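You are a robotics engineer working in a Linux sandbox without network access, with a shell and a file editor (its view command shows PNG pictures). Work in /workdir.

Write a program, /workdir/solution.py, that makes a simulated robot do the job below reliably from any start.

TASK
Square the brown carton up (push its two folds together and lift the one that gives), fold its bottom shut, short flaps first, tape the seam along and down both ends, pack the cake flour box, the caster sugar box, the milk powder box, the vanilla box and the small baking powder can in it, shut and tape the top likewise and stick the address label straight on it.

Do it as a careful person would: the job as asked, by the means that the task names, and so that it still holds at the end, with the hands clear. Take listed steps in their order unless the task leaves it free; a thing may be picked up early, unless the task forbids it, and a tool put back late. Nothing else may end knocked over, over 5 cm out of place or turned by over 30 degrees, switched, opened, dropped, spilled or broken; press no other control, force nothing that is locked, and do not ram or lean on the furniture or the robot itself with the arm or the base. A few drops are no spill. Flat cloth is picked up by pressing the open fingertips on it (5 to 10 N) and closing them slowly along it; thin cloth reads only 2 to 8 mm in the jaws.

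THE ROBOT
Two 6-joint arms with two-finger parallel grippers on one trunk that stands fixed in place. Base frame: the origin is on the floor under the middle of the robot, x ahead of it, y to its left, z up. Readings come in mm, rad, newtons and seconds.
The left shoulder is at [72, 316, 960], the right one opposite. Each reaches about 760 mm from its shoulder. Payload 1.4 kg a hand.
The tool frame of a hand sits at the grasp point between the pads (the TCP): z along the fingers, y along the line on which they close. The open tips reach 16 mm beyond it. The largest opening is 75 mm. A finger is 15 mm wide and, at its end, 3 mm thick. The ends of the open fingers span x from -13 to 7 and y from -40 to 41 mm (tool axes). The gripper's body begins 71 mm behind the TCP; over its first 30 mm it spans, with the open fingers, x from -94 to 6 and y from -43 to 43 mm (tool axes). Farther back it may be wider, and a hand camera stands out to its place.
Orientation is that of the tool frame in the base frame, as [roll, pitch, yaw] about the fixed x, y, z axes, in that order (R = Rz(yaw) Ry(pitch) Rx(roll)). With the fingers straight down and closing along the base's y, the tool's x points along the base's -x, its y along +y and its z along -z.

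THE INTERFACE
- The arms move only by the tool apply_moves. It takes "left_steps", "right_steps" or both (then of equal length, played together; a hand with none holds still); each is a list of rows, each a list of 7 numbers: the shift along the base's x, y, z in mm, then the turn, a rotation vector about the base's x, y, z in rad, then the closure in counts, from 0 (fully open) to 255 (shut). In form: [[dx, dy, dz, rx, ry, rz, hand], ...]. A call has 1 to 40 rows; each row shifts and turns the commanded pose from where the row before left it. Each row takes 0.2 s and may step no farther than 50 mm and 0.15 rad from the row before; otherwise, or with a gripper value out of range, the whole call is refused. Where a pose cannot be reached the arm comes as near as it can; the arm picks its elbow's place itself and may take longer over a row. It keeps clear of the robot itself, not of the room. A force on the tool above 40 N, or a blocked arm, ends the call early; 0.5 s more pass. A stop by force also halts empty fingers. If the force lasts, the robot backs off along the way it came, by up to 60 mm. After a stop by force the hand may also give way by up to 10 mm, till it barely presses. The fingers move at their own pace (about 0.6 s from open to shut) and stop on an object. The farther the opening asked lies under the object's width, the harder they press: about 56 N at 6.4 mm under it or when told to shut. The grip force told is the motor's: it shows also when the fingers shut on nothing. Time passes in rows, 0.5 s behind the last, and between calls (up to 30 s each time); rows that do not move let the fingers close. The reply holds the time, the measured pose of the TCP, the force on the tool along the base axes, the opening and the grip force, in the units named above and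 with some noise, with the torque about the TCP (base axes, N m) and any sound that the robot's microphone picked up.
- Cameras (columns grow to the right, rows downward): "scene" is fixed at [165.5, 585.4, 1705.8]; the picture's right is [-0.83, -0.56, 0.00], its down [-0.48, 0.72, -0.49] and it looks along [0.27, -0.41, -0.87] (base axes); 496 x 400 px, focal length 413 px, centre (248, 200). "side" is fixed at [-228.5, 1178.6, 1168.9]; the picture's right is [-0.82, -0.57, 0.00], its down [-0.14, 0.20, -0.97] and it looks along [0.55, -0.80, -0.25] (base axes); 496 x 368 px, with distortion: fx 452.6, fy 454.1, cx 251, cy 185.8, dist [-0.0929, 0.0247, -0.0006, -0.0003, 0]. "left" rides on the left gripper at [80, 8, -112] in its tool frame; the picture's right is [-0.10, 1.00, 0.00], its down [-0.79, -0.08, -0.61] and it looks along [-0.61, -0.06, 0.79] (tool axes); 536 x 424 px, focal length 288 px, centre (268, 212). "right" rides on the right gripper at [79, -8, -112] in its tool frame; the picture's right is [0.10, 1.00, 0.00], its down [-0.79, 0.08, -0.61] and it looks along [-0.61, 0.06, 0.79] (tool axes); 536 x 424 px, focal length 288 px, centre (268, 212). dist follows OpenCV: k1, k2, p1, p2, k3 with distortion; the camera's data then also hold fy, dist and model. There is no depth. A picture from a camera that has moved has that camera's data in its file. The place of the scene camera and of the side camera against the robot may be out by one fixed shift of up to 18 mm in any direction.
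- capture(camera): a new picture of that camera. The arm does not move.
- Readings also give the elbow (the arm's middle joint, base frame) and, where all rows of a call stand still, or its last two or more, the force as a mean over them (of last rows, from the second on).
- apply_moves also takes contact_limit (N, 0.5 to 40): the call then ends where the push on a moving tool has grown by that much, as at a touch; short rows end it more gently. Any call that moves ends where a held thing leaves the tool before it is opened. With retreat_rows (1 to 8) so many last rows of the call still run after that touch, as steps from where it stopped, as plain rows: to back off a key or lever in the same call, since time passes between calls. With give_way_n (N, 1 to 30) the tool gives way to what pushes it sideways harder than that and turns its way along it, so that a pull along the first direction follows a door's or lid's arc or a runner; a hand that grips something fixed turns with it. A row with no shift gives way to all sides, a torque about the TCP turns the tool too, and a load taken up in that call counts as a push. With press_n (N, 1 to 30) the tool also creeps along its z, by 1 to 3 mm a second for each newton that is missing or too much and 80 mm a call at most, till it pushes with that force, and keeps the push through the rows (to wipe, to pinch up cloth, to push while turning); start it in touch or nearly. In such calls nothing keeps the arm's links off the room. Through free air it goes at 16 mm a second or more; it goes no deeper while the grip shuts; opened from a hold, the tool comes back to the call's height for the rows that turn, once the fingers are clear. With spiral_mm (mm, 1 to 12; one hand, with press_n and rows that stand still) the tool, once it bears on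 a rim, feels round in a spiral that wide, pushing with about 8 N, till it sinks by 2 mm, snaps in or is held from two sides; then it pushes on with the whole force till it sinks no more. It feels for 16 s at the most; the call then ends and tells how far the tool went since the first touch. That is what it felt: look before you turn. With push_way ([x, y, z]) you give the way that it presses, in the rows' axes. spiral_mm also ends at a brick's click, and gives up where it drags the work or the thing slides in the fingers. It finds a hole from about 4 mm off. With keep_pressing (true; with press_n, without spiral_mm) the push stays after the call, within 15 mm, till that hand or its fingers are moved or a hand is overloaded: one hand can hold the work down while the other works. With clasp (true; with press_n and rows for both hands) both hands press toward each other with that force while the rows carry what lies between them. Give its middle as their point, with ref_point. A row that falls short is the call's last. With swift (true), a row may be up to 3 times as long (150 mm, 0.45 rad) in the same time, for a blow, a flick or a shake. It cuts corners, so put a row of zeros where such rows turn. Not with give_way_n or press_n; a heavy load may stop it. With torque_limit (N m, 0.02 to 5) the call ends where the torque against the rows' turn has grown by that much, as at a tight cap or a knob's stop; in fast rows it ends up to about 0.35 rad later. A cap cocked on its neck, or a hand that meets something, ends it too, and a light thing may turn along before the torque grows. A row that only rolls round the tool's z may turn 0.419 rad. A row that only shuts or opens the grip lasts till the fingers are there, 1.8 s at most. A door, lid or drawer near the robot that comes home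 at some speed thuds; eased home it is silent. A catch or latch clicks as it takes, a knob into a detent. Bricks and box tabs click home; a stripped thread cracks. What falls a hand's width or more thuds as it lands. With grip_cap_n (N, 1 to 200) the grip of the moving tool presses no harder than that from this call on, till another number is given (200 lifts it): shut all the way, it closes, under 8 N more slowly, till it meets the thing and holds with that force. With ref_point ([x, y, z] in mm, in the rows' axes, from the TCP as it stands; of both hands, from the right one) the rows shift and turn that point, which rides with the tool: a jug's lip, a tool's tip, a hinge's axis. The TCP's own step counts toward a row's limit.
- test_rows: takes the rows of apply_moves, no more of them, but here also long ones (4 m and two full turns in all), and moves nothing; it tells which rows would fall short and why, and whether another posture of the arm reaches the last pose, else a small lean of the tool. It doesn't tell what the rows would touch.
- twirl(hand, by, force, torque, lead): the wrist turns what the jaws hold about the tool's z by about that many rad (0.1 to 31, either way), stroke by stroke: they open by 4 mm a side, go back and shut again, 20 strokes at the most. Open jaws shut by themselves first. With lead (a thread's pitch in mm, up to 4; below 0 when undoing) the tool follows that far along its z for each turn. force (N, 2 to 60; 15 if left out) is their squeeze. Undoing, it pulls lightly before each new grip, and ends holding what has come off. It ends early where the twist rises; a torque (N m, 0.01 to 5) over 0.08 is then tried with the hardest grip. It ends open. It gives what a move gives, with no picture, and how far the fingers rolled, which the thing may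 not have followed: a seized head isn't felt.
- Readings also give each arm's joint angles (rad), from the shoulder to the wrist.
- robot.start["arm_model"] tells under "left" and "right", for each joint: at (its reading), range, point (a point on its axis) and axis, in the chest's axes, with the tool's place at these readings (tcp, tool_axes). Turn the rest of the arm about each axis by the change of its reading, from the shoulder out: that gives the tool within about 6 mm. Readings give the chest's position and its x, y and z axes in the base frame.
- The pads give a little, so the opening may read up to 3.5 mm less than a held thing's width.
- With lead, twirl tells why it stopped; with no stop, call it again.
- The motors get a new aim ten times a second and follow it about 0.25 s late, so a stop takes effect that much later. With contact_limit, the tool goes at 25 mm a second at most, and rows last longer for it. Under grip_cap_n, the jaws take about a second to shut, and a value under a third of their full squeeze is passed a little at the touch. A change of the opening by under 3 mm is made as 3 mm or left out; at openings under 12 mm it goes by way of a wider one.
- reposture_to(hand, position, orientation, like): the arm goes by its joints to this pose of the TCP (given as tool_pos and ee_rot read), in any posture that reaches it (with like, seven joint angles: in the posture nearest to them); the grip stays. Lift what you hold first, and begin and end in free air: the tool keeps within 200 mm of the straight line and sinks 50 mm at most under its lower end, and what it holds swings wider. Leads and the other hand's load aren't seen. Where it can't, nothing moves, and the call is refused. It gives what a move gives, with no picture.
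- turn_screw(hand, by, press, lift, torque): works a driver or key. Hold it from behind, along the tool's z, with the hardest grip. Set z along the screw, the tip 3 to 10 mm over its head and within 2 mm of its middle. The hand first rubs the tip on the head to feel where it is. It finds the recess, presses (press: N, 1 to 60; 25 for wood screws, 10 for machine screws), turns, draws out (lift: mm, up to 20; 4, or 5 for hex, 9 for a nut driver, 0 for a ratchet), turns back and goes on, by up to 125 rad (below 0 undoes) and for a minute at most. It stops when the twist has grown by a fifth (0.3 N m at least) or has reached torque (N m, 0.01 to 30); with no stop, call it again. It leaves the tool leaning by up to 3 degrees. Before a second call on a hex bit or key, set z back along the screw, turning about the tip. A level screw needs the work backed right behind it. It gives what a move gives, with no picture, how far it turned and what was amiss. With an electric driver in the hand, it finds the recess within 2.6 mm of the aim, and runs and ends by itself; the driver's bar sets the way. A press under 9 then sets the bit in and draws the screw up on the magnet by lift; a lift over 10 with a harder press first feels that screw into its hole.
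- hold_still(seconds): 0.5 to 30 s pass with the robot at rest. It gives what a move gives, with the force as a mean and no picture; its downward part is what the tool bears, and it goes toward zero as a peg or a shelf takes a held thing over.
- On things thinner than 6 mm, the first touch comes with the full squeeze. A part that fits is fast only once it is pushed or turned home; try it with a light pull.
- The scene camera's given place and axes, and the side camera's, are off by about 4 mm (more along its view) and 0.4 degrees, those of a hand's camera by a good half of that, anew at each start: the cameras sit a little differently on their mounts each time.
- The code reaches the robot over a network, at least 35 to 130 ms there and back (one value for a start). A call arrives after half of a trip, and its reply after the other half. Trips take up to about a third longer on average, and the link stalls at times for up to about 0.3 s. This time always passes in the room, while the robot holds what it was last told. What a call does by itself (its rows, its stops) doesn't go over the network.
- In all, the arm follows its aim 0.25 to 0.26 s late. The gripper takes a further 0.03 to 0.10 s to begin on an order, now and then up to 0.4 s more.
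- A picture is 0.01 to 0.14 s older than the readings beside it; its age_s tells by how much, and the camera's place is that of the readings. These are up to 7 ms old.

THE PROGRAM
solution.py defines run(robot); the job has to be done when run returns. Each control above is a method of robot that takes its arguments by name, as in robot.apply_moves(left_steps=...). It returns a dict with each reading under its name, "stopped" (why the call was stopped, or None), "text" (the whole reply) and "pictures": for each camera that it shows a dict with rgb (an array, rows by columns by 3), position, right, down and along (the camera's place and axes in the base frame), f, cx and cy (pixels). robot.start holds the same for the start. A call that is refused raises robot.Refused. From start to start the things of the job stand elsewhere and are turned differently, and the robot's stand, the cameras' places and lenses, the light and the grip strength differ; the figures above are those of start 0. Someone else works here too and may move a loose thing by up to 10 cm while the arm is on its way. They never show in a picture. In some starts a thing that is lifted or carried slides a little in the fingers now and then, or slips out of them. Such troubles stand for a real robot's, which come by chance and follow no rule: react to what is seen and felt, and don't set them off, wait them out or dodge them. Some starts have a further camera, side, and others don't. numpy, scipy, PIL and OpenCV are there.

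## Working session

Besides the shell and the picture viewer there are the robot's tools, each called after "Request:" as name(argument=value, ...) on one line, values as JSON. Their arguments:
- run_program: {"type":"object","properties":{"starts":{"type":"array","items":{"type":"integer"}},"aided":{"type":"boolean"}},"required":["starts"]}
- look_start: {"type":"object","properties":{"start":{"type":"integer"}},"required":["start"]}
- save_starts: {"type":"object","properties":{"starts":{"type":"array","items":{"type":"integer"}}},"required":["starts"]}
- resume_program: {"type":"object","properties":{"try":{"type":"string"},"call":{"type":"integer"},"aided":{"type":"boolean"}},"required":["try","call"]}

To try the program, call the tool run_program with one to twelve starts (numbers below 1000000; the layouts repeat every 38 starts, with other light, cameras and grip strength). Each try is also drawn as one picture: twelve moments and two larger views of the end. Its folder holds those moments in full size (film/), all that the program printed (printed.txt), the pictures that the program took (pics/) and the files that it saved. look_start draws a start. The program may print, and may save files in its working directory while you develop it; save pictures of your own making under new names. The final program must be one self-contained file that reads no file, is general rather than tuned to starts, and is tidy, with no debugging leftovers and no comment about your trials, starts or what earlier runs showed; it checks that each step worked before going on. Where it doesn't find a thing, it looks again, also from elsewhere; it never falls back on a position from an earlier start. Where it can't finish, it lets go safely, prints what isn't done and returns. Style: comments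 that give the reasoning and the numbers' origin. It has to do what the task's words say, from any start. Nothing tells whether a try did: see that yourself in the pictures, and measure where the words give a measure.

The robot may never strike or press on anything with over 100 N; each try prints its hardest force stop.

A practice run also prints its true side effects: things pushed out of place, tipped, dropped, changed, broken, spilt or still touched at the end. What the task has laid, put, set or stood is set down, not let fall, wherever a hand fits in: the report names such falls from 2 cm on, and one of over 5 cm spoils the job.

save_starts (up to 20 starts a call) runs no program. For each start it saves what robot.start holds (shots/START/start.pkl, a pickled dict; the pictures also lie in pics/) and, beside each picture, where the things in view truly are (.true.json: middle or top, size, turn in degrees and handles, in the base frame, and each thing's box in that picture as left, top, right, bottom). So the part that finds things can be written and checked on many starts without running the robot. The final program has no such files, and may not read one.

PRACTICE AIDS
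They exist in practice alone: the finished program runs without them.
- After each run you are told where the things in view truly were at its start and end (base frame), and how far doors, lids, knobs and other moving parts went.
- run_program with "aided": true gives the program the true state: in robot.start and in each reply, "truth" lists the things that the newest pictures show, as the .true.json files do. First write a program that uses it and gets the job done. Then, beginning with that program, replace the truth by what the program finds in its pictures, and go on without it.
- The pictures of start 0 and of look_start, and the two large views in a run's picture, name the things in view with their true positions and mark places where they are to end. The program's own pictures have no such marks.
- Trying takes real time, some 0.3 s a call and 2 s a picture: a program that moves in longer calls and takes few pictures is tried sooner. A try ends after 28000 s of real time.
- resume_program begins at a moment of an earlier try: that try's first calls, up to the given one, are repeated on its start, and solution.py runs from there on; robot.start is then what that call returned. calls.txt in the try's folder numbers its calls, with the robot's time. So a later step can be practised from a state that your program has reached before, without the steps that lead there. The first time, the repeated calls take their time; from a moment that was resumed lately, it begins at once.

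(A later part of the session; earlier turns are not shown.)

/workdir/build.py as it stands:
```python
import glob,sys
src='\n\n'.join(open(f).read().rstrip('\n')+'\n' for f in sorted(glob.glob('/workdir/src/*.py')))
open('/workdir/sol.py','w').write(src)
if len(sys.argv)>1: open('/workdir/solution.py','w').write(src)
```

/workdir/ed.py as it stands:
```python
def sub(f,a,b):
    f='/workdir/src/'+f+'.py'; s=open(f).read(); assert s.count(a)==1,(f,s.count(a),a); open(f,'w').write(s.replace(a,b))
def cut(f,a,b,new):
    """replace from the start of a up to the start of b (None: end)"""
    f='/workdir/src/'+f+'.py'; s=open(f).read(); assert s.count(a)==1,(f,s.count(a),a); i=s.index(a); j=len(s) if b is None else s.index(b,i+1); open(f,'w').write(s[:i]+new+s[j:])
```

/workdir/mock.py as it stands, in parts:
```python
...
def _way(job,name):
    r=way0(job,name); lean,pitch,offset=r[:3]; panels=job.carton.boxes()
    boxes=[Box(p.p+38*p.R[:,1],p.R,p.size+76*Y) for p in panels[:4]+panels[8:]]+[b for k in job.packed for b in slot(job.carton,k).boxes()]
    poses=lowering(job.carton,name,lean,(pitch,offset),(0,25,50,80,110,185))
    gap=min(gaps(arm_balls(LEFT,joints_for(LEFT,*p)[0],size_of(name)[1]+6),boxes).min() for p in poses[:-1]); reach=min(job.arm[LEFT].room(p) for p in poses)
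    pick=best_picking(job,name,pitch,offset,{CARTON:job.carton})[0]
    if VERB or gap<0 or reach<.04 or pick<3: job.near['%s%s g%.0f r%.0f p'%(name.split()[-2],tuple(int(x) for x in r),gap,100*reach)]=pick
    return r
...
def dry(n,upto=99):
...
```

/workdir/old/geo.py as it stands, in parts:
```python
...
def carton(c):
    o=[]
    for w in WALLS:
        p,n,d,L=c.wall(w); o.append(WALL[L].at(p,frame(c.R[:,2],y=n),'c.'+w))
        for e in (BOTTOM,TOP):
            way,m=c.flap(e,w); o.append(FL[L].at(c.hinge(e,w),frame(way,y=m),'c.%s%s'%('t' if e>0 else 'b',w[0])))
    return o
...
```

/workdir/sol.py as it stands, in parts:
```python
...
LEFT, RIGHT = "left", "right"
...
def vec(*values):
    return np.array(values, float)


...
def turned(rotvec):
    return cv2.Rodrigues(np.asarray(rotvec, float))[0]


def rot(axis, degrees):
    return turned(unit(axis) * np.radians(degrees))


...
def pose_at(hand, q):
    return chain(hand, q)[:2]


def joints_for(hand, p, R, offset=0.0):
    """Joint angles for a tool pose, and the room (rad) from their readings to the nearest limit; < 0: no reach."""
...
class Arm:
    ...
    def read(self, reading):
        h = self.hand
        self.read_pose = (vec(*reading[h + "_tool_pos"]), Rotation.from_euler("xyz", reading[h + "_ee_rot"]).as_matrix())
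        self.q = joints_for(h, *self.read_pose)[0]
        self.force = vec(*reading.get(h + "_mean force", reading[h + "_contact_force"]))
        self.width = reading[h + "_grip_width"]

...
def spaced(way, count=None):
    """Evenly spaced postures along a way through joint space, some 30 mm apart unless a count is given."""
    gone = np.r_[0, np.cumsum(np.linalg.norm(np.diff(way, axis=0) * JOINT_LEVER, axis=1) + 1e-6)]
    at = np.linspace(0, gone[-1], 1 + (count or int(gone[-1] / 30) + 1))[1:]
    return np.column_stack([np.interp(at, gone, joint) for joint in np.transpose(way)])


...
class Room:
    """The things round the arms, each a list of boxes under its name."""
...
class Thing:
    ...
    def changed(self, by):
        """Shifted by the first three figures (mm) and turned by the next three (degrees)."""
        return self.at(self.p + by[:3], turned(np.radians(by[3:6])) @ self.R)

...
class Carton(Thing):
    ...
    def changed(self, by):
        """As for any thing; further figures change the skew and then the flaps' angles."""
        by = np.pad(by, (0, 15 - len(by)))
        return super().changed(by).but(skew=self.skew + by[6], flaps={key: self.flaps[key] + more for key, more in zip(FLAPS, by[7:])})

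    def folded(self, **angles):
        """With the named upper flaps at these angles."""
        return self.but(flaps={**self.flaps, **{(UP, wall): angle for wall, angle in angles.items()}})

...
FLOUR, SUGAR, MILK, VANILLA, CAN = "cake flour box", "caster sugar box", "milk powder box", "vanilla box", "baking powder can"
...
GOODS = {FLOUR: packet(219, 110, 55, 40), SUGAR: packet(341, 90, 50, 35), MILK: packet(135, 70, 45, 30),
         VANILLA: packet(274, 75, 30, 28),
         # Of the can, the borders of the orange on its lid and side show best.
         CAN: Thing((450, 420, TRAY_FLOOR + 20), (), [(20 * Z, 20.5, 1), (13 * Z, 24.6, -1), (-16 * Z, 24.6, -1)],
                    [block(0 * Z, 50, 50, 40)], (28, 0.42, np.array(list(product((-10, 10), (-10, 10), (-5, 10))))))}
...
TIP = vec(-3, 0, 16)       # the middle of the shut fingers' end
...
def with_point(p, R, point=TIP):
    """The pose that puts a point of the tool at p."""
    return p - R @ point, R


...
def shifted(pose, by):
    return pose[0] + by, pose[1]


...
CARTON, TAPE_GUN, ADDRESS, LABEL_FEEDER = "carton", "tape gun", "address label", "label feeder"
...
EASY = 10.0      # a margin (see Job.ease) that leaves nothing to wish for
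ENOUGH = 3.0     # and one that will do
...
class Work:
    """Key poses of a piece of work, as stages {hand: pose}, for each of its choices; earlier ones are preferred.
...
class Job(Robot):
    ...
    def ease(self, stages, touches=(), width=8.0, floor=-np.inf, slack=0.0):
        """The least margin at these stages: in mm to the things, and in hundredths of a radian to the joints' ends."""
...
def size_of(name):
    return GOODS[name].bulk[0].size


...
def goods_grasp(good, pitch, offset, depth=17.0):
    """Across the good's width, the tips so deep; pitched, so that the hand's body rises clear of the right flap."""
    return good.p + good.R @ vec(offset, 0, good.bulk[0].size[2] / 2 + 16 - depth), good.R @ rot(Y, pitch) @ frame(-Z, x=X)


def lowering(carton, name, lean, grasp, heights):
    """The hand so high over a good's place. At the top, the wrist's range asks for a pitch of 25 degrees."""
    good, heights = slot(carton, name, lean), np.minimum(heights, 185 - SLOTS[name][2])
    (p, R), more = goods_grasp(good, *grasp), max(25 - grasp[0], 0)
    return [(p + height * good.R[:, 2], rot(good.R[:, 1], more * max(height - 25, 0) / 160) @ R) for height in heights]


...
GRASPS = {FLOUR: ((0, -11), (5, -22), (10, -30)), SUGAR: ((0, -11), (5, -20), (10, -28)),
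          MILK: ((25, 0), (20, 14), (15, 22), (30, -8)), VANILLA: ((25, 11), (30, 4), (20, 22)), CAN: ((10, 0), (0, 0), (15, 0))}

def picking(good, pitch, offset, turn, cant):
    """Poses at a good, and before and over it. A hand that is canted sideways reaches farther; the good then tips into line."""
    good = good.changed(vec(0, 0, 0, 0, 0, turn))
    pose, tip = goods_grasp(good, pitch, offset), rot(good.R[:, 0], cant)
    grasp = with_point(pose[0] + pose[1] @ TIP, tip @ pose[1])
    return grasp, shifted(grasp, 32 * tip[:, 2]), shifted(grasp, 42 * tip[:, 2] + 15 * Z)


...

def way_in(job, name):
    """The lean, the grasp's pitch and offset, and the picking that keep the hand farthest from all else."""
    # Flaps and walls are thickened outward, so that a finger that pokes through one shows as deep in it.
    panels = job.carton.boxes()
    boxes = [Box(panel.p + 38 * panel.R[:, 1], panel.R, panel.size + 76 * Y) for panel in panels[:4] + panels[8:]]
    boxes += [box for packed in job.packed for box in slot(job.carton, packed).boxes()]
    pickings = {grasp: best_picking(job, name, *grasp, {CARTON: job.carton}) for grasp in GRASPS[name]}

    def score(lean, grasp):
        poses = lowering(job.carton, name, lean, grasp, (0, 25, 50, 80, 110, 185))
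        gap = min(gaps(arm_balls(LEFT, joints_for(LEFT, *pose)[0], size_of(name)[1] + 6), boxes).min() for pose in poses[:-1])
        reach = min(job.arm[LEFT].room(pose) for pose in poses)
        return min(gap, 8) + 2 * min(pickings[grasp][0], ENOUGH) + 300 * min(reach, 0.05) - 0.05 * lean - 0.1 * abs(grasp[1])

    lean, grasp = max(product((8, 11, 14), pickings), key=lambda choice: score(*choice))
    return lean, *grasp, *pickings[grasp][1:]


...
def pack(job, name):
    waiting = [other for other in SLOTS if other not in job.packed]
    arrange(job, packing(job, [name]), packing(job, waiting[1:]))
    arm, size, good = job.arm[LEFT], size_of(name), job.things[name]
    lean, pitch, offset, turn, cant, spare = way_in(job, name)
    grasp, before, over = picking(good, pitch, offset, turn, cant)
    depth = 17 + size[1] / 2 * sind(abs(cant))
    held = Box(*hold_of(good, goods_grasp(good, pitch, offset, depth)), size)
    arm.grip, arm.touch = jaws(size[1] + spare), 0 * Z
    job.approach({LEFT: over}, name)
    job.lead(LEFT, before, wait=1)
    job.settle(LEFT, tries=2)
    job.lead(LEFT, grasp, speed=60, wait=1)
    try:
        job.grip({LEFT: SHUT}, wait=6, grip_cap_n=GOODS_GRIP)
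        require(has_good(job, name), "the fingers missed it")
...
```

```bash
cd /workdir && export OPENBLAS_NUM_THREADS=1 && python3 - <<'E'
from ed import *
cut('l_pack','def picking','def way_in','''def picking(good, pitch, offset, turn, cant, righted):
    """Poses at a good, and before and over it.

    Canted sideways, the hand reaches farther; righted from its pitch, it clears the robot. The good tips into line later.
    """
    good = good.changed(vec(0, 0, 0, 0, 0, turn))
    pose, tip = goods_grasp(good, pitch - righted, offset), rot(good.R[:, 0], cant)
    grasp = with_point(pose[0] + pose[1] @ TIP, tip @ pose[1])
    return grasp, shifted(grasp, 32 * tip[:, 2]), shifted(grasp, 42 * tip[:, 2] + 15 * Z)


def best_picking(job, name, grasp, beside):
    """The room that is left at best, and for that the spare opening of the jaws and how the hand is turned."""
    def room(spare, *turns):
        stages = [{LEFT: pose, **beside} for pose in picking(job.things[name], *grasp, *turns)]
        return min(EASY, job.ease(stages, (name, "tray", "table"), size_of(name)[1] + spare))

    choices = product((22, 14), range(0, 360, 20 if name == CAN else 180), (0, -7, 7, -14, 14, -20, 20), {0, grasp[0]})
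    return max(((room(*choice), *choice) for choice in choices), key=lambda c: c[0] + (c[1] - abs(c[3])) / 4 - c[4] / 3)


def packing(job, names):
    """Lowering these goods into the carton, and fetching them from beside its splayed flaps."""
    def works(name):
        poses = picking(job.things[name], *GRASPS[name][0], *best_picking(job, name, GRASPS[name][0], {})[2:])
        return (Work(lambda carton, grasp: [{LEFT: pose} for pose in lowering(carton, name, 12, grasp, (0, 80, 185))], GRASPS[name]),
                Work(lambda carton: [{LEFT: pose, CARTON: carton.folded(left=-38, near=-10, far=-10)} for pose in poses],
                     touches=(*GOODS, "tray", "table", "robot"), slack=np.inf))

    return [work for name in names for work in works(name)]


''')
sub('l_pack','best_picking(job, name, *grasp, {CARTON: job.carton})','best_picking(job, name, grasp, {CARTON: job.carton})')
sub('l_pack','''        return min(gap, 8) + 2 * min(pickings[grasp][0], ENOUGH) + 300 * min(reach, 0.05) - 0.05 * lean - 0.1 * abs(grasp[1])
''','''        room, *_, righted = pickings[grasp]
        return min(gap, 8) + 2 * min(room, ENOUGH) + 300 * min(reach, 0.05) - 0.05 * lean - 0.1 * (abs(grasp[1]) + righted)
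''')
sub('l_pack','''    lean, pitch, offset, turn, cant, spare = way_in(job, name)
    grasp, before, over = picking(good, pitch, offset, turn, cant)''','''    lean, pitch, offset, spare, turn, cant, righted = way_in(job, name)
    grasp, before, over = picking(good, pitch, offset, turn, cant, righted)''')
sub('l_pack','goods_grasp(good, pitch, offset, depth)), size)','goods_grasp(good, pitch - righted, offset, depth)), size)')
s=open('mock.py').read().replace("best_picking(job,name,pitch,offset,{CARTON","best_picking(job,name,(pitch,offset),{CARTON").replace("or pick<3:","or pick<3 or r[-1]:"); open('mock.py','w').write(s)
E
python3 build.py; (python3 mock.py "[1]" > v/m1.txt &) ; cat > t2.py <<'E'
from ck import *
import sol
r0=Room.route
def route(s,arm,goal,others):
    w=r0(s,arm,goal,others); L.append((arm.hand,w)); return w
L=[]; Room.route=route
j=dry(4,9)
np.set_printoptions(precision=2,suppress=True,linewidth=170)
h,w=L[-1]; print(h,np.array(w))
for q in spaced(w): print(q,np.round(joints_for(h,*pose_at(h,q))[1],3),np.abs(joints_for(h,*pose_at(h,q))[0]-q).max().round(2))
E
python3 - < t2.py | cut -c1-200; cat v/m1.txt
```

```text
4 e291 from 478,-29,60 522,48,60 418,40,115 418,-20,130 FAIL shut_top: the right arm cannot reach [ 522. -249.  913.] @['fold_shut', 'bend_short_flap', 'approach', 'travel', 'follow', 'follow'] | low 
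right [[ 0.52 -0.11  1.75  1.1   1.41 -0.36]
 [-0.08  0.88  0.76  1.48  1.05 -1.15]
 [ 0.06  1.33  0.24  1.78  0.75 -0.91]]
[ 0.49 -0.06  1.7   1.12  1.39 -0.4 ] 0.418 0.0
[ 0.46 -0.01  1.65  1.14  1.37 -0.44] 0.399 0.0
[ 0.43  0.04  1.6   1.16  1.35 -0.48] 0.38 0.0
[ 0.4   0.09  1.55  1.18  1.34 -0.52] 0.361 0.0
[ 0.37  0.14  1.5   1.19  1.32 -0.56] 0.342 0.0
[ 0.34  0.19  1.45  1.21  1.3  -0.6 ] 0.323 0.0
[ 0.31  0.24  1.4   1.23  1.28 -0.64] 0.304 0.0
[ 0.28  0.29  1.35  1.25  1.26 -0.68] 0.285 0.0
[ 0.25  0.34  1.3   1.27  1.25 -0.72] 0.266 0.0
[ 0.22  0.39  1.25  1.29  1.23 -0.76] 0.247 0.0
[ 0.19  0.44  1.2   1.31  1.21 -0.8 ] 0.228 0.0
[ 0.16  0.49  1.15  1.33  1.19 -0.84] 0.209 0.0
[ 0.13  0.54  1.1   1.35  1.17 -0.88] 0.19 0.0
[ 0.1   0.59  1.05  1.37  1.15 -0.92] 0.171 0.0
[ 0.07  0.64  1.    1.38  1.14 -0.96] 0.152 0.0
[ 0.04  0.69  0.95  1.4   1.12 -1.  ] 0.133 0.0
[ 0.01  0.74  0.91  1.42  1.1  -1.03] 0.114 0.0
[-0.02  0.79  0.86  1.44  1.08 -1.07] 0.095 0.0
[-0.05  0.84  0.81  1.46  1.06 -1.11] 0.076 0.0
[-0.08  0.89  0.76  1.48  1.04 -1.14] 0.055 0.0
[-0.06  0.94  0.7   1.51  1.01 -1.12] 0.021 0.0
[-0.05  0.99  0.64  1.55  0.98 -1.09] -0.012 0.0
[-0.03  1.04  0.58  1.58  0.95 -1.07] -0.045 0.0
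[-0.02  1.08  0.53  1.61  0.91 -1.04] -0.079 0.0
[-0.    1.13  0.47  1.65  0.88 -1.01] -0.112 0.0
[ 0.01  1.18  0.41  1.68  0.85 -0.99] -0.145 0.0
[ 0.03  1.23  0.35  1.71  0.82 -0.96] -0.178 0.0
[ 0.04  1.28  0.3   1.75  0.78 -0.93] -0.212 0.0
[ 0.06  1.33  0.24  1.78  0.75 -0.91] -0.245 0.0
1 e184 from 385,63,102 398,150,81 382,120,120 370,120,120 406,120,110 370,120,80 | low | near powder(14, 20, 14, 22, 180, 0, 20) g6 r47 p=10 vanilla(11, 30, 4, 22, 180, 0, 30) g3 r90 p=10 SLIDE@crease=36 SLIDE@lay_label=0 | 72s
```

```bash
cd /workdir && ls && wc -l src/*.py && cat src/i_shut.py
```

```text
__pycache__
build.py
ck.py
crop.py
dev.py
ds.py
e1.py
e2.py
e3.py
ed.py
lagf.py
lagfit.py
last.py
lay.py
lg.sh
lint.py
mall.sh
maps.py
maps2.py
mock.py
montage.py
mv.py
old
pics
rec.py
reloc.py
resurvey.py
runs
shots
sol.py
solution.py
src
start0
stub.sh
t1.py
t2.py
t_rank.py
t_turn.py
trk.py
truth.py
v
   216 src/a_base.py
   307 src/b_robot.py
   127 src/b_room.py
   190 src/c_calib.py
   253 src/c_sight.py
   112 src/d_carton.py
    47 src/e_things.py
   101 src/f_poses.py
   272 src/g_job.py
   263 src/h_erect.py
   188 src/i_shut.py
   267 src/j_tape.py
   201 src/k_move.py
   238 src/l_pack.py
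   153 src/m_label.py
    57 src/z_run.py
  2992 total
# ----------------------------------------------------------------------------------------------
# Folding an end shut. Each flap is creased beyond its place and held, since it springs back.
# ----------------------------------------------------------------------------------------------
SHORT_TILTS = {LEFT: (22, 10, 34), RIGHT: (26, 36, 46)}
FLAT_ENOUGH = 84    # a long flap jams against the side of a short one that stands up more than this


def backstop(carton, hand, tilt, gap):
    """The fingertip on its end wall, just under the crease."""
    return short_flap_push(carton, hand, 0, tilt, gap, -14)


def short_flap_work(hand):
    def stages(carton, tilt):
        pushes = [short_flap_push(carton, hand, angle, tilt) for angle in (-10, 45, 90, 120, 160)]
        return [{hand: pose} for pose in (backstop(carton, hand, tilt, 15), *pushes)]

    return Work(stages, SHORT_TILTS[hand])


SHORT_FLAP = {hand: short_flap_work(hand) for hand in SIDE}


def ready_for_short_flaps(job):
    arrange(job, SHORT_FLAP.values(), shutting(job))
    for arm in job.arm.values():
        arm.grip, arm.touch = SHUT, TIP
    return job.carton, {hand: job.choose(SHORT_FLAP[hand])[0] for hand in SIDE}


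def bend_short_flap(job, hand):
    """A fresh crease takes 3 N, and less than 1 N slides the carton: the other hand backs it.

    The flap is pushed down a little as well, or the two pushes would tip the carton.
    """
    (carton, tilts), other = ready_for_short_flaps(job), OTHER[hand]
    first, inward = carton.flaps[UP, hand], -SIDE[hand] * carton.along

    def stage(angle, gap=0.0, force=0.0):
        return {hand: (*short_flap_push(carton, hand, angle, tilts[hand], gap, 61), force * (inward - 0.25 * Z)),
                other: (*backstop(carton, other, tilts[other], gap), -0.9 * force * inward)}

    job.approach({either: pose[:2] for either, pose in stage(first, 24).items()})
    job.lead_both(stage(first, -2), speed=70, wait=1)
    job.lead_both(*(stage(first + more, -2, force) for more, force in ((3, 2), (6, 4.5), (16, 5), (28, 5), (45, 3.5), (65, 1.5), (85, 0))),
                  speed=50, wait=5)
    job.lead_both(stage(60), stage(35, 6), stage(25, 30), speed=90)
    job.locate(CARTON, carton.folded(**{hand: 35}))
    require(bent(job.carton, hand), "the flap did not keep its crease")


def bent(carton, hand):
    return carton.flaps[UP, hand] > 15


def fold_short_flaps(job, deep):
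    """Once both are bent they are pushed on together, so that the pushes cancel."""
    carton, tilts = ready_for_short_flaps(job)

    def stage(angles, gap=0.0):
        return {hand: short_flap_push(carton, hand, angle, tilts[hand], gap) for hand, angle in zip(SIDE, np.broadcast_to(angles, 2))}

    first = [carton.flaps[UP, hand] for hand in SIDE]
    job.approach(stage(first, 22))
    job.lead_both(*map(stage, np.linspace(first, [deep, deep], 8)), speed=90, wait=2)
    job.pause(CREEP)
    rest = 0.55 * deep
    job.lead_both(*map(stage, np.linspace(deep, rest - 10, 5)[1:]), stage(rest - 10, 30), speed=90)
    carton = job.locate(CARTON, carton.folded(left=rest, right=rest))
    require(min(carton.flaps[UP, hand] for hand in SIDE) > 35, "a short flap is not folded")


def end_pinch(carton, wall, angle):
    """The left jaws round a long flap's end: turned about the seam, they bend it without pushing the carton."""
    return flap_pinch(carton, wall, angle, 76 if wall == NEAR else 79, 98, 55)


# The far flap cannot go as far as the near one, for the hand would meet that.
CREASED_TO = {NEAR: (74, 70, 66), FAR: (54, 50, 46)}


def creasing(wall):
    def stages(carton, most):
        first = carton.flaps[UP, wall]
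        return [{LEFT: backed(end_pinch(carton, wall, angle), by)}
                for angle, by in ((first, 50), (first, 0), (0.6 * most, 50), (0.5 * most, 0), (most, 0))]

    return Work(stages, CREASED_TO[wall])


CREASE = {wall: creasing(wall) for wall in (NEAR, FAR)}


def short_flap_hold(carton, twist, lean, height):
    """The right hand's sloping side across both short flaps, out of the near flap's way."""
    return sole_down(carton.top + 31 * carton.away + height * Z, rot(Z, twist) @ carton.away, lean)


HOLD_SHORT_FLAPS = Work(lambda carton, lean, twist: [{RIGHT: short_flap_hold(carton, twist, lean, height)} for height in (-6, 80)],
                        (10, 15), (88, 80, 96))


def crease(job, wall):
    flaps = job.carton.flaps
    # Over the goods the short flaps cannot be creased enough to stay down: the right hand holds them.
    hold = max(flaps[UP, NEAR], flaps[UP, FAR]) < 20 and min(flaps[UP, hand] for hand in SIDE) < FLAT_ENOUGH
    arrange(job, [CREASE[wall]] + [HOLD_SHORT_FLAPS] * int(hold), [CREASE[FAR], FLATTEN, *TAPING])
    carton, arm, (most,) = job.carton, job.arm[LEFT], job.choose(CREASE[wall])
    first, rest = carton.flaps[UP, wall], 0.58 * most
    goals = {LEFT: backed(end_pinch(carton, wall, first), 48)}
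    if hold:
        lean, twist = job.choose(HOLD_SHORT_FLAPS)
        job.arm[RIGHT].grip, job.arm[RIGHT].touch = SHUT, SOLE
        job.approach({RIGHT: short_flap_hold(carton, twist, lean, 62)})
        job.lead(RIGHT, short_flap_hold(carton, twist, lean, 35), (*short_flap_hold(carton, twist, lean, -6), -4 * Z), speed=60, wait=1)
        job.note(CARTON, carton.folded(left=90, right=90))
        goals[RIGHT] = job.arm[RIGHT].aim
    arm.grip, arm.touch = jaws(32), 0 * Z
    job.approach(goals, still=(RIGHT,))
    job.lead(LEFT, end_pinch(carton, wall, first), speed=70, wait=1)
    job.grip({LEFT: SHUT}, wait=5)
    require(1 < arm.width < 6, "the fingers missed the flap")
    # Pressing down with 5 N keeps the carton on the table.
    angles = np.linspace(first, most, 9)
    job.lead(LEFT, *((*end_pinch(carton, wall, angle), -5 * Z) for angle in angles[:5]), speed=60, wait=int(hold))
    if hold:
        job.lead(RIGHT, (*short_flap_hold(carton, twist, lean, 10), 0 * Z), short_flap_hold(carton, twist, lean, 80), speed=100)
        job.travel({RIGHT: PARKED[RIGHT]})
    job.lead(LEFT, *(end_pinch(carton, wall, angle) for angle in angles[5:]), speed=60, wait=1)
    job.pause(CREEP / 2)
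    job.lead(LEFT, end_pinch(carton, wall, (most + rest) / 2), (*end_pinch(carton, wall, rest), 0 * Z), speed=70)
    job.grip({LEFT: jaws(30)}, wait=3)
    job.lead(LEFT, backed(end_pinch(carton, wall, rest), 50))
    job.locate(CARTON, job.carton.folded(**{wall: 0.5 * most}))
    require(creased(job.carton, wall), "the flap did not keep its crease")


def creased(carton, wall):
    """Pressed from above, two flaps that both stand steeper than some 30 degrees lock under the hand."""
    return carton.flaps[UP, wall] > (33 if wall == NEAR else 16)


def long_flap_press(carton, twist, height, aside=0.0):
    """The left hand's sloping side across the edges of both long flaps."""
    return sole_down(carton.top + 55 * carton.along + aside * carton.away + height * Z, rot(Z, twist) @ carton.away, 15)


FLATTEN = Work(lambda carton, twist: [{LEFT: long_flap_press(carton, twist, height)} for height in (0, 90)], (15, 5, 25))


def flatten(job):
    """Press both long flaps right down, so that they spring back no farther than the jaws can span."""
    arrange(job, [FLATTEN], TAPING)
    carton, arm, (twist,) = job.carton, job.arm[LEFT], job.choose(FLATTEN)
    near, far = carton.flaps[UP, NEAR], carton.flaps[UP, FAR]
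    first, second = FLAP * cosd(min(near, far)), FLAP * cosd(max(near, far))
    # The hand follows the arc of the edge that it meets first; else friction would drag the carton along.
    aside = FLAP * (sind(near) - sind(far))
    arm.grip, arm.touch = SHUT, SOLE
    job.approach({LEFT: long_flap_press(carton, twist, first + 22, aside)})
    job.lead(LEFT, (*long_flap_press(carton, twist, first - 6, aside), -Z), speed=40, wait=1)
    job.lead(LEFT, *((*long_flap_press(carton, twist, height), -force * Z)
                     for height, force in ((second - 8, 8), (min(36, second - 16), 13), (0, 13))), speed=25, wait=1)
    job.pause(CREEP)
    job.lead(LEFT, *((*long_flap_press(carton, twist, height), -force * Z) for height, force in ((25, 3), (45, 0), (75, 0))), speed=70)
    job.locate(CARTON, carton.folded(near=50, far=50, left=88, right=88))
    require(flattened(job.carton), "the long flaps stand up too far")


def flattened(carton):
    return carton.flaps[UP, NEAR] + carton.flaps[UP, FAR] > 80 and min(carton.flaps[UP, NEAR], carton.flaps[UP, FAR]) > 36


def shutting(job):
    """All that is done to an end, for which one place is best."""
    return [*SHORT_FLAP.values(), *CREASE.values(), FLATTEN, *TAPING] + [HOLD_SHORT_FLAPS] * bool(job.packed)


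def fold_shut(job, deep):
    """Short flaps first, bent in to deep degrees, then the long ones."""
    for hand in SIDE:
        job.attempt("bend a short flap", lambda: bend_short_flap(job, hand), done=lambda: bent(job.carton, hand))
    job.attempt("fold the short flaps", lambda: fold_short_flaps(job, deep))
    # The near flap comes up once more, in case folding the far one has pushed it back.
    for wall in (NEAR, FAR, NEAR):
        if not creased(job.carton, wall):
            job.attempt("fold a long flap", lambda: crease(job, wall), done=lambda: creased(job.carton, wall))
    job.attempt("press the long flaps down", lambda: flatten(job), done=lambda: flattened(job.carton))
```

```bash
cd /workdir && cat src/g_job.py
```

```text
# ----------------------------------------------------------------------------------------------
# The job's footing: what is known of the things, where to look from, and where the work is easiest.
# ----------------------------------------------------------------------------------------------
CARTON, TAPE_GUN, ADDRESS, LABEL_FEEDER = "carton", "tape gun", "address label", "label feeder"
PARKED = {hand: (vec(330, 470 * s, 990), pointing(20, 10 * s)) for hand, s in SIDE.items()}
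EASY = 10.0      # a margin (see Job.ease) that leaves nothing to wish for
ENOUGH = 3.0     # and one that will do
HEADINGS = range(95, 131, 5)    # of the seam: the right hand's gun needs its right end turned from the robot
# Changes to a viewpoint that is out of reach: swing round the target, height (degrees), distance, roll.
VIEW_CHANGES = sorted(product((0, 15, -15, 35, -35), (0, 10, -10, 20), (0, -50, 60, -110), (0, 30, -30)),
                      key=lambda c: abs(c[0]) + abs(c[1]) + abs(c[2]) / 5 + abs(c[3]) / 3)


class Work:
    """Key poses of a piece of work, as stages {hand: pose}, for each of its choices; earlier ones are preferred.

    A stage may name the carton as it then stands, for the hands' bodies to clear. touches names what the fingers may touch.
    slack is added to the joints' margin where that is not the point.
    """

    def __init__(self, stages, *choices, touches=(), width=8.0, enough=EASY, slack=0.0):
        self.stages, self.choices = stages, list(product(*choices))
        self.touches, self.width, self.enough, self.slack = touches, width, enough, slack


class Job(Robot):
    def __init__(self, link):
        super().__init__(link)
        self.things = {}
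        self.table_edge = None
        self.gun_home = None     # where the tape gun lay when it was first touched
        self.gun_rest = None     # and where it lies between the strips
        self.packed = []
        self.doubted = None      # the thing that the last close look did not bear out
        self.hold = None         # the gun's pose in the right hand's tool axes

    carton = property(lambda self: self.things[CARTON])

    def note(self, name, thing):
        self.things[name], self.room.things[name] = thing, thing.boxes()

    def forget(self, name):
        del self.room.things[name]
        return self.things.pop(name)

    def under_hand(self, hand, thing, hold):
        """Where a thing that has just left the hand is to be looked for."""
        p, R = self.arm[hand].pose()
        return thing.at(vec(*(p + R @ hold[0])[:2], thing.p[2]), rot(Z, azimuth(R @ hold[1][:, 0])))

    @staticmethod
    def bearing(hand, target):
        """From this side a hand looks at a target most easily."""
        return azimuth(vec(60, 300 * SIDE[hand], 0) - target) + 14

    def viewpoint(self, hand, target, swing, far, height, others):
        """A free pose that has the target 20 degrees off the fingers, in the middle of the picture's clear part."""
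        for more_swing, higher, farther, roll in VIEW_CHANGES:
            way = rot(Z, self.bearing(hand, target) + swing + more_swing) @ vec(cosd(height + higher), 0, sind(height + higher))
            pose = with_point(target + (far + farther) * way, frame(-way, x=-Z) @ rot(Z, roll) @ rot(Y, 20), vec(80, 8 * SIDE[hand], -112))
            if self.arm[hand].room(pose) > 0.08 and self.room.clearance(arm_balls(hand, joints_for(hand, *pose)[0], 0), others) > 35:
                return pose
        raise Trouble(f"the {hand} camera finds no place to look from")

    def pictures(self, target, hands, swing=0.0, far=400.0, height=45.0):
        goals = {hand: PARKED[hand] for hand in SIDE if self.arm[hand].held is None}
        others = None
        for hand in hands:
            goals[hand] = self.viewpoint(hand, target, swing, far, height, others)
            others = self.arm[hand].balls(joints_for(hand, *goals[hand])[0])
        self.travel(goals)
        # Shut jaws hide the least; they are shut only here, where nothing can get between them.
        self.grip({hand: SHUT for hand in hands}, wait=4 if any(self.arm[hand].width > 3 for hand in hands) else 1)
        return [self.look(hand) for hand in hands]

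    def locate(self, name, *guesses, hands=SIDE, sides=1):
        """Find a thing where it is expected; failing that, in any of the guessed states round there, from more sides."""
        guesses = guesses or (self.things[name],)
        self.note(name, guesses[0])
        hands, others, views = [hand for hand in hands if self.arm[hand].held is None], bulk_of(self.things, name), []
        for side, (swing, far) in enumerate(((0, 400), (-35, 480), (35, 480)), 1):
            views += self.pictures(guesses[0].p + 20 * Z, hands, swing, far)
            if side < sides:
                continue
            thing, sure = found(guesses[0], views, others, grid(36, 36, 6), range(-12, 13, 3))
            if sure < SURE:
                thing, sure = max((found(guess, views, others, grid(130, 130, 8), range(-48, 49, 4)) for guess in guesses),
                                  key=lambda fit: fit[1])
            if sure >= SURE:
                self.note(name, thing)
                return thing
        raise Trouble(f"the {name} is not to be seen")

    def locate_with(self, neighbours, name, *guesses, hands):
        """A thing that is found elsewhere may have been moved with all that stands by it."""
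        before = self.things[name]
        if np.linalg.norm(self.locate(name, *guesses, hands=hands).p - before.p) > 15:
            for other in neighbours:
                with suppress(Trouble):
                    self.locate(other, hands=hands)
        return self.things[name]

    def confirm(self, name, *hands):
        """A last look from close by: someone may have moved the thing while the hands were on their way.

        Such a look shows little, so it is not repeated if one from afar has since found the thing at the same place.
        """
        thing, doubted, self.doubted = self.things[name], self.doubted, None
        if doubted is None or distance(doubted.pose, thing.pose) > 12:
            if not stays(thing, [self.look(hand) for hand in hands], bulk_of(self.things, name)):
                self.doubted = thing
                raise Trouble(f"the {name} is not where it was")

    def approach(self, goals, name=CARTON, still=()):
        """Go to the poses from which a step begins; an idle hand keeps out of the way."""
        self.travel({**PARKED, **goals})
        hands = [hand for hand in goals if hand not in still]
        self.settle(*hands, tries=2)
        self.confirm(name, *hands)

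    def bring(self, hand, goal):
        """Take what a hand holds to goal(carton). If the carton has been moved meanwhile, the other hand looks for it."""
        try:
            self.approach({hand: goal(self.carton)})
        except Trouble:
            if self.doubted is not self.carton:
                raise
            self.travel({hand: PARKED[hand]})
            self.approach({hand: goal(self.locate(CARTON))})

    def ease(self, stages, touches=(), width=8.0, floor=-np.inf, slack=0.0):
        """The least margin at these stages: in mm to the things, and in hundredths of a radian to the joints' ends."""
        postures = [{hand: joints_for(hand, *stage[hand][:2], self.arm[hand].offset) for hand in SIDE if hand in stage} for stage in stages]
        least = slack + min(100 * room for posture in postures for _, room in posture.values())
        boxes = self.room.boxes((CARTON, *touches))
        for stage, posture in zip(stages, postures):
            if least <= floor:
                break
            arms = [arm_balls(hand, q, width) for hand, (q, _) in posture.items()]
            balls = np.vstack(arms)
            least = min(least, gaps(balls, boxes).min())
            if len(arms) == 2:
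                least = min(least, apartness(*arms) - 20)    # the robot itself keeps its arms some 20 mm apart
            if CARTON in stage:
                # The balls enclose the bodies generously, and a flap gives way.
                least = min(least, gaps(balls[balls[:, 3] > 0], stage[CARTON].boxes()).min() + 8)
        return least

    def best_choice(self, work, thing, floor=-np.inf):
        best = floor, work.choices[0]
        for choice in work.choices:
            ease = self.ease(work.stages(thing, *choice), work.touches, work.width, best[0], work.slack)
            best = max(best, (ease, choice), key=lambda pair: pair[0])
            if ease >= work.enough:
                break
        return best

    def choose(self, work, thing=None):
        ease, choice = self.best_choice(work, thing or self.carton)
        if ease < -ENOUGH:
            raise Trouble("the hands have no room for the next step")
        return choice

    def suits(self, works, carton):
        return all(self.best_choice(work, carton, 0)[0] >= ENOUGH for work in works)

    def best_place(self, works, places):
        """Of (carton, cost) pairs, the carton that leaves these works the widest margins; None if none will do."""
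        best, chosen = np.exp(ENOUGH / 4), None
        for carton, cost in sorted(places, key=lambda place: place[1]):
            for work in works:
                if cost < best:
                    cost += np.exp(-min(self.best_choice(work, carton, -4 * np.log(best - cost))[0], 2 * EASY) / 4)
            if cost < best - 1e-6:
                best, chosen = cost, carton
        return chosen

    def standing_place(self, works, later, carton, headings=HEADINGS):
        """The best place for these works, and if it can be for the later ones too.

        The erect carton is to stand all on the table, with room to turn: its corners lie 138 mm out.
        """
        places = []
        for x, y in product(range(370, 491, 12), range(-100, 181, 20)):
            gap = self.room.clearance(np.array([[x, y, TABLE + 4, 138]]), but=(CARTON, "table"))
            for heading in headings:
                inside = x - LONG / 2 * abs(cosd(heading)) - WIDE / 2 * sind(heading) - self.table_edge
                way = np.linalg.norm(carton.p[:2] - (x, y)) + 2 * abs(heading - azimuth(carton.along))
                places.append((carton.put(x, y, heading), np.exp(-gap / 8) + np.exp(-(inside + 15) / 8) + way / 3000))
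        place = self.best_place([*later, *works], places) or self.best_place(works, places)
        require(place, "there is no place on the table where the arms can do the next step")
        return place

    def back_off(self, arm):
        """Let go of any flap, and leave by whichever way is the freest."""
        if self.room.clearance(arm.balls()) < 25:
            if arm.held is None:
                self.grip({arm.hand: jaws(arm.width + 20 * (arm.grip == SHUT and arm.width > 1))})
            back = -arm.aim[1][:, 2]
            ways = [shifted(arm.aim, far * unit(way)) for far in (70, 40, 15) for way in (back, back + Z, Z)]
            self.lead(arm.hand, max(ways, key=lambda pose: min(self.room.clearance(arm.balls(joints_for(arm.hand, *pose)[0])),
                                                               1000 * arm.room(pose))), speed=60, wait=1)
        if arm.astray:
            self.restate(arm)

    def withdraw(self):
        """Get both hands free. A move that is cut short on the way is no reason to leave out the others."""
        for move in (self.relax, *(lambda arm=arm: self.back_off(arm) for arm in self.arm.values())):
            for _ in range(2):
                with suppress(Trouble):
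                    move()
                    break

    def attempt(self, what, step, look_again=None, done=lambda: False, tries=4):
        """Do a step, which raises Trouble unless it sees its result; after trouble, back off, look and try again.

        Unless told otherwise, it is the carton that is looked for.
        """
        for count in range(tries + 1):
            try:
                if count:
                    self.withdraw()
                    (look_again or (lambda: self.locate(CARTON, sides=2)))()
                    if done():
                        return None
                if count < tries:
                    return step()
            except Trouble as trouble:
                print(f"While trying to {what}: {trouble}.")
        raise Trouble(f"could not {what}")


def look_round(job):
    """Calibrate the arms, and find all things on the table."""
    calibration = survey(job)
    seen_by = {hand: [view for view in calibration.views if view.hand == hand] for hand in SIDE}
    middle = [view for view in calibration.views if abs(view.p[1]) < 260]

    heights = {}

    def search(name, thing, views, shifts, turns, least=SURE):
        views, others, heights[name] = list(views), bulk_of(job.things, name), thing.p[2]
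        for swing in (0, -40, 40, None):
            guess, sure = found(thing, views, others, shifts, turns)
            if sure >= least:
                return job.note(name, guess)
            require(swing is not None, f"the {name} is not to be seen")
            views += job.pictures(guess.p if swing else thing.p, [LEFT if thing.p[1] > 0 else RIGHT], swing, 480)

    search("leaflet", LEAFLET, middle, grid(160, 180, 8), range(-27, 28, 3))
    search(CARTON, flat_carton(), middle, grid(160, 200, 8), range(-36, 37, 3))
    search("board", BOARD, seen_by[RIGHT], grid(130, 130, 8), range(-24, 25, 3), 0.38)
    for name in (FLOUR, SUGAR, MILK, VANILLA):
        search(name, GOODS[name], seen_by[LEFT], grid(260, 260, 8), range(0, 180, 10))
    calibration.refine(job.things, heights)
    for arm in job.arm.values():
        arm.aim = arm.pose()
    for name, thing in job.things.items():
        job.note(name, thing)
    search(CAN, GOODS[CAN], seen_by[LEFT], grid(260, 260, 4), [0])
    search("tray", TRAY, seen_by[LEFT], grid(170, 170, 8), range(0, 180, 4))
    board = job.things["board"]
    for name, thing in ((TAPE_GUN, GUN), (ADDRESS, LABEL), (LABEL_FEEDER, FEEDER)):
        search(name, thing.at(vec(*board.p[:2], thing.p[2]), board.R), seen_by[RIGHT], grid(130, 130, 6), range(-12, 13, 3))

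    # The table reaches at least as far as the things on it do, but for a corner that may overhang.
    nearest = min(box.corners()[:, 0].min() for name in (CARTON, "board", "tray") for box in job.things[name].boxes()) + 20
    views = job.pictures(vec(nearest - 50, 0, TABLE), [LEFT], -70, 460) + job.pictures(vec(nearest - 50, 0, TABLE), [RIGHT], 42, 460)
    # What shows nearer than 170 mm is the robot's own beam.
    places = np.outer(np.linspace(max(nearest - 150, 170), max(nearest + 10, 170), 41) - TABLE_EDGE.p[0], X)
    edge, sure = found(TABLE_EDGE, views, bulk_of(job.things, None), places, (-2, 0, 2))
    job.table_edge = edge.p[0] if sure >= SURE else nearest
```

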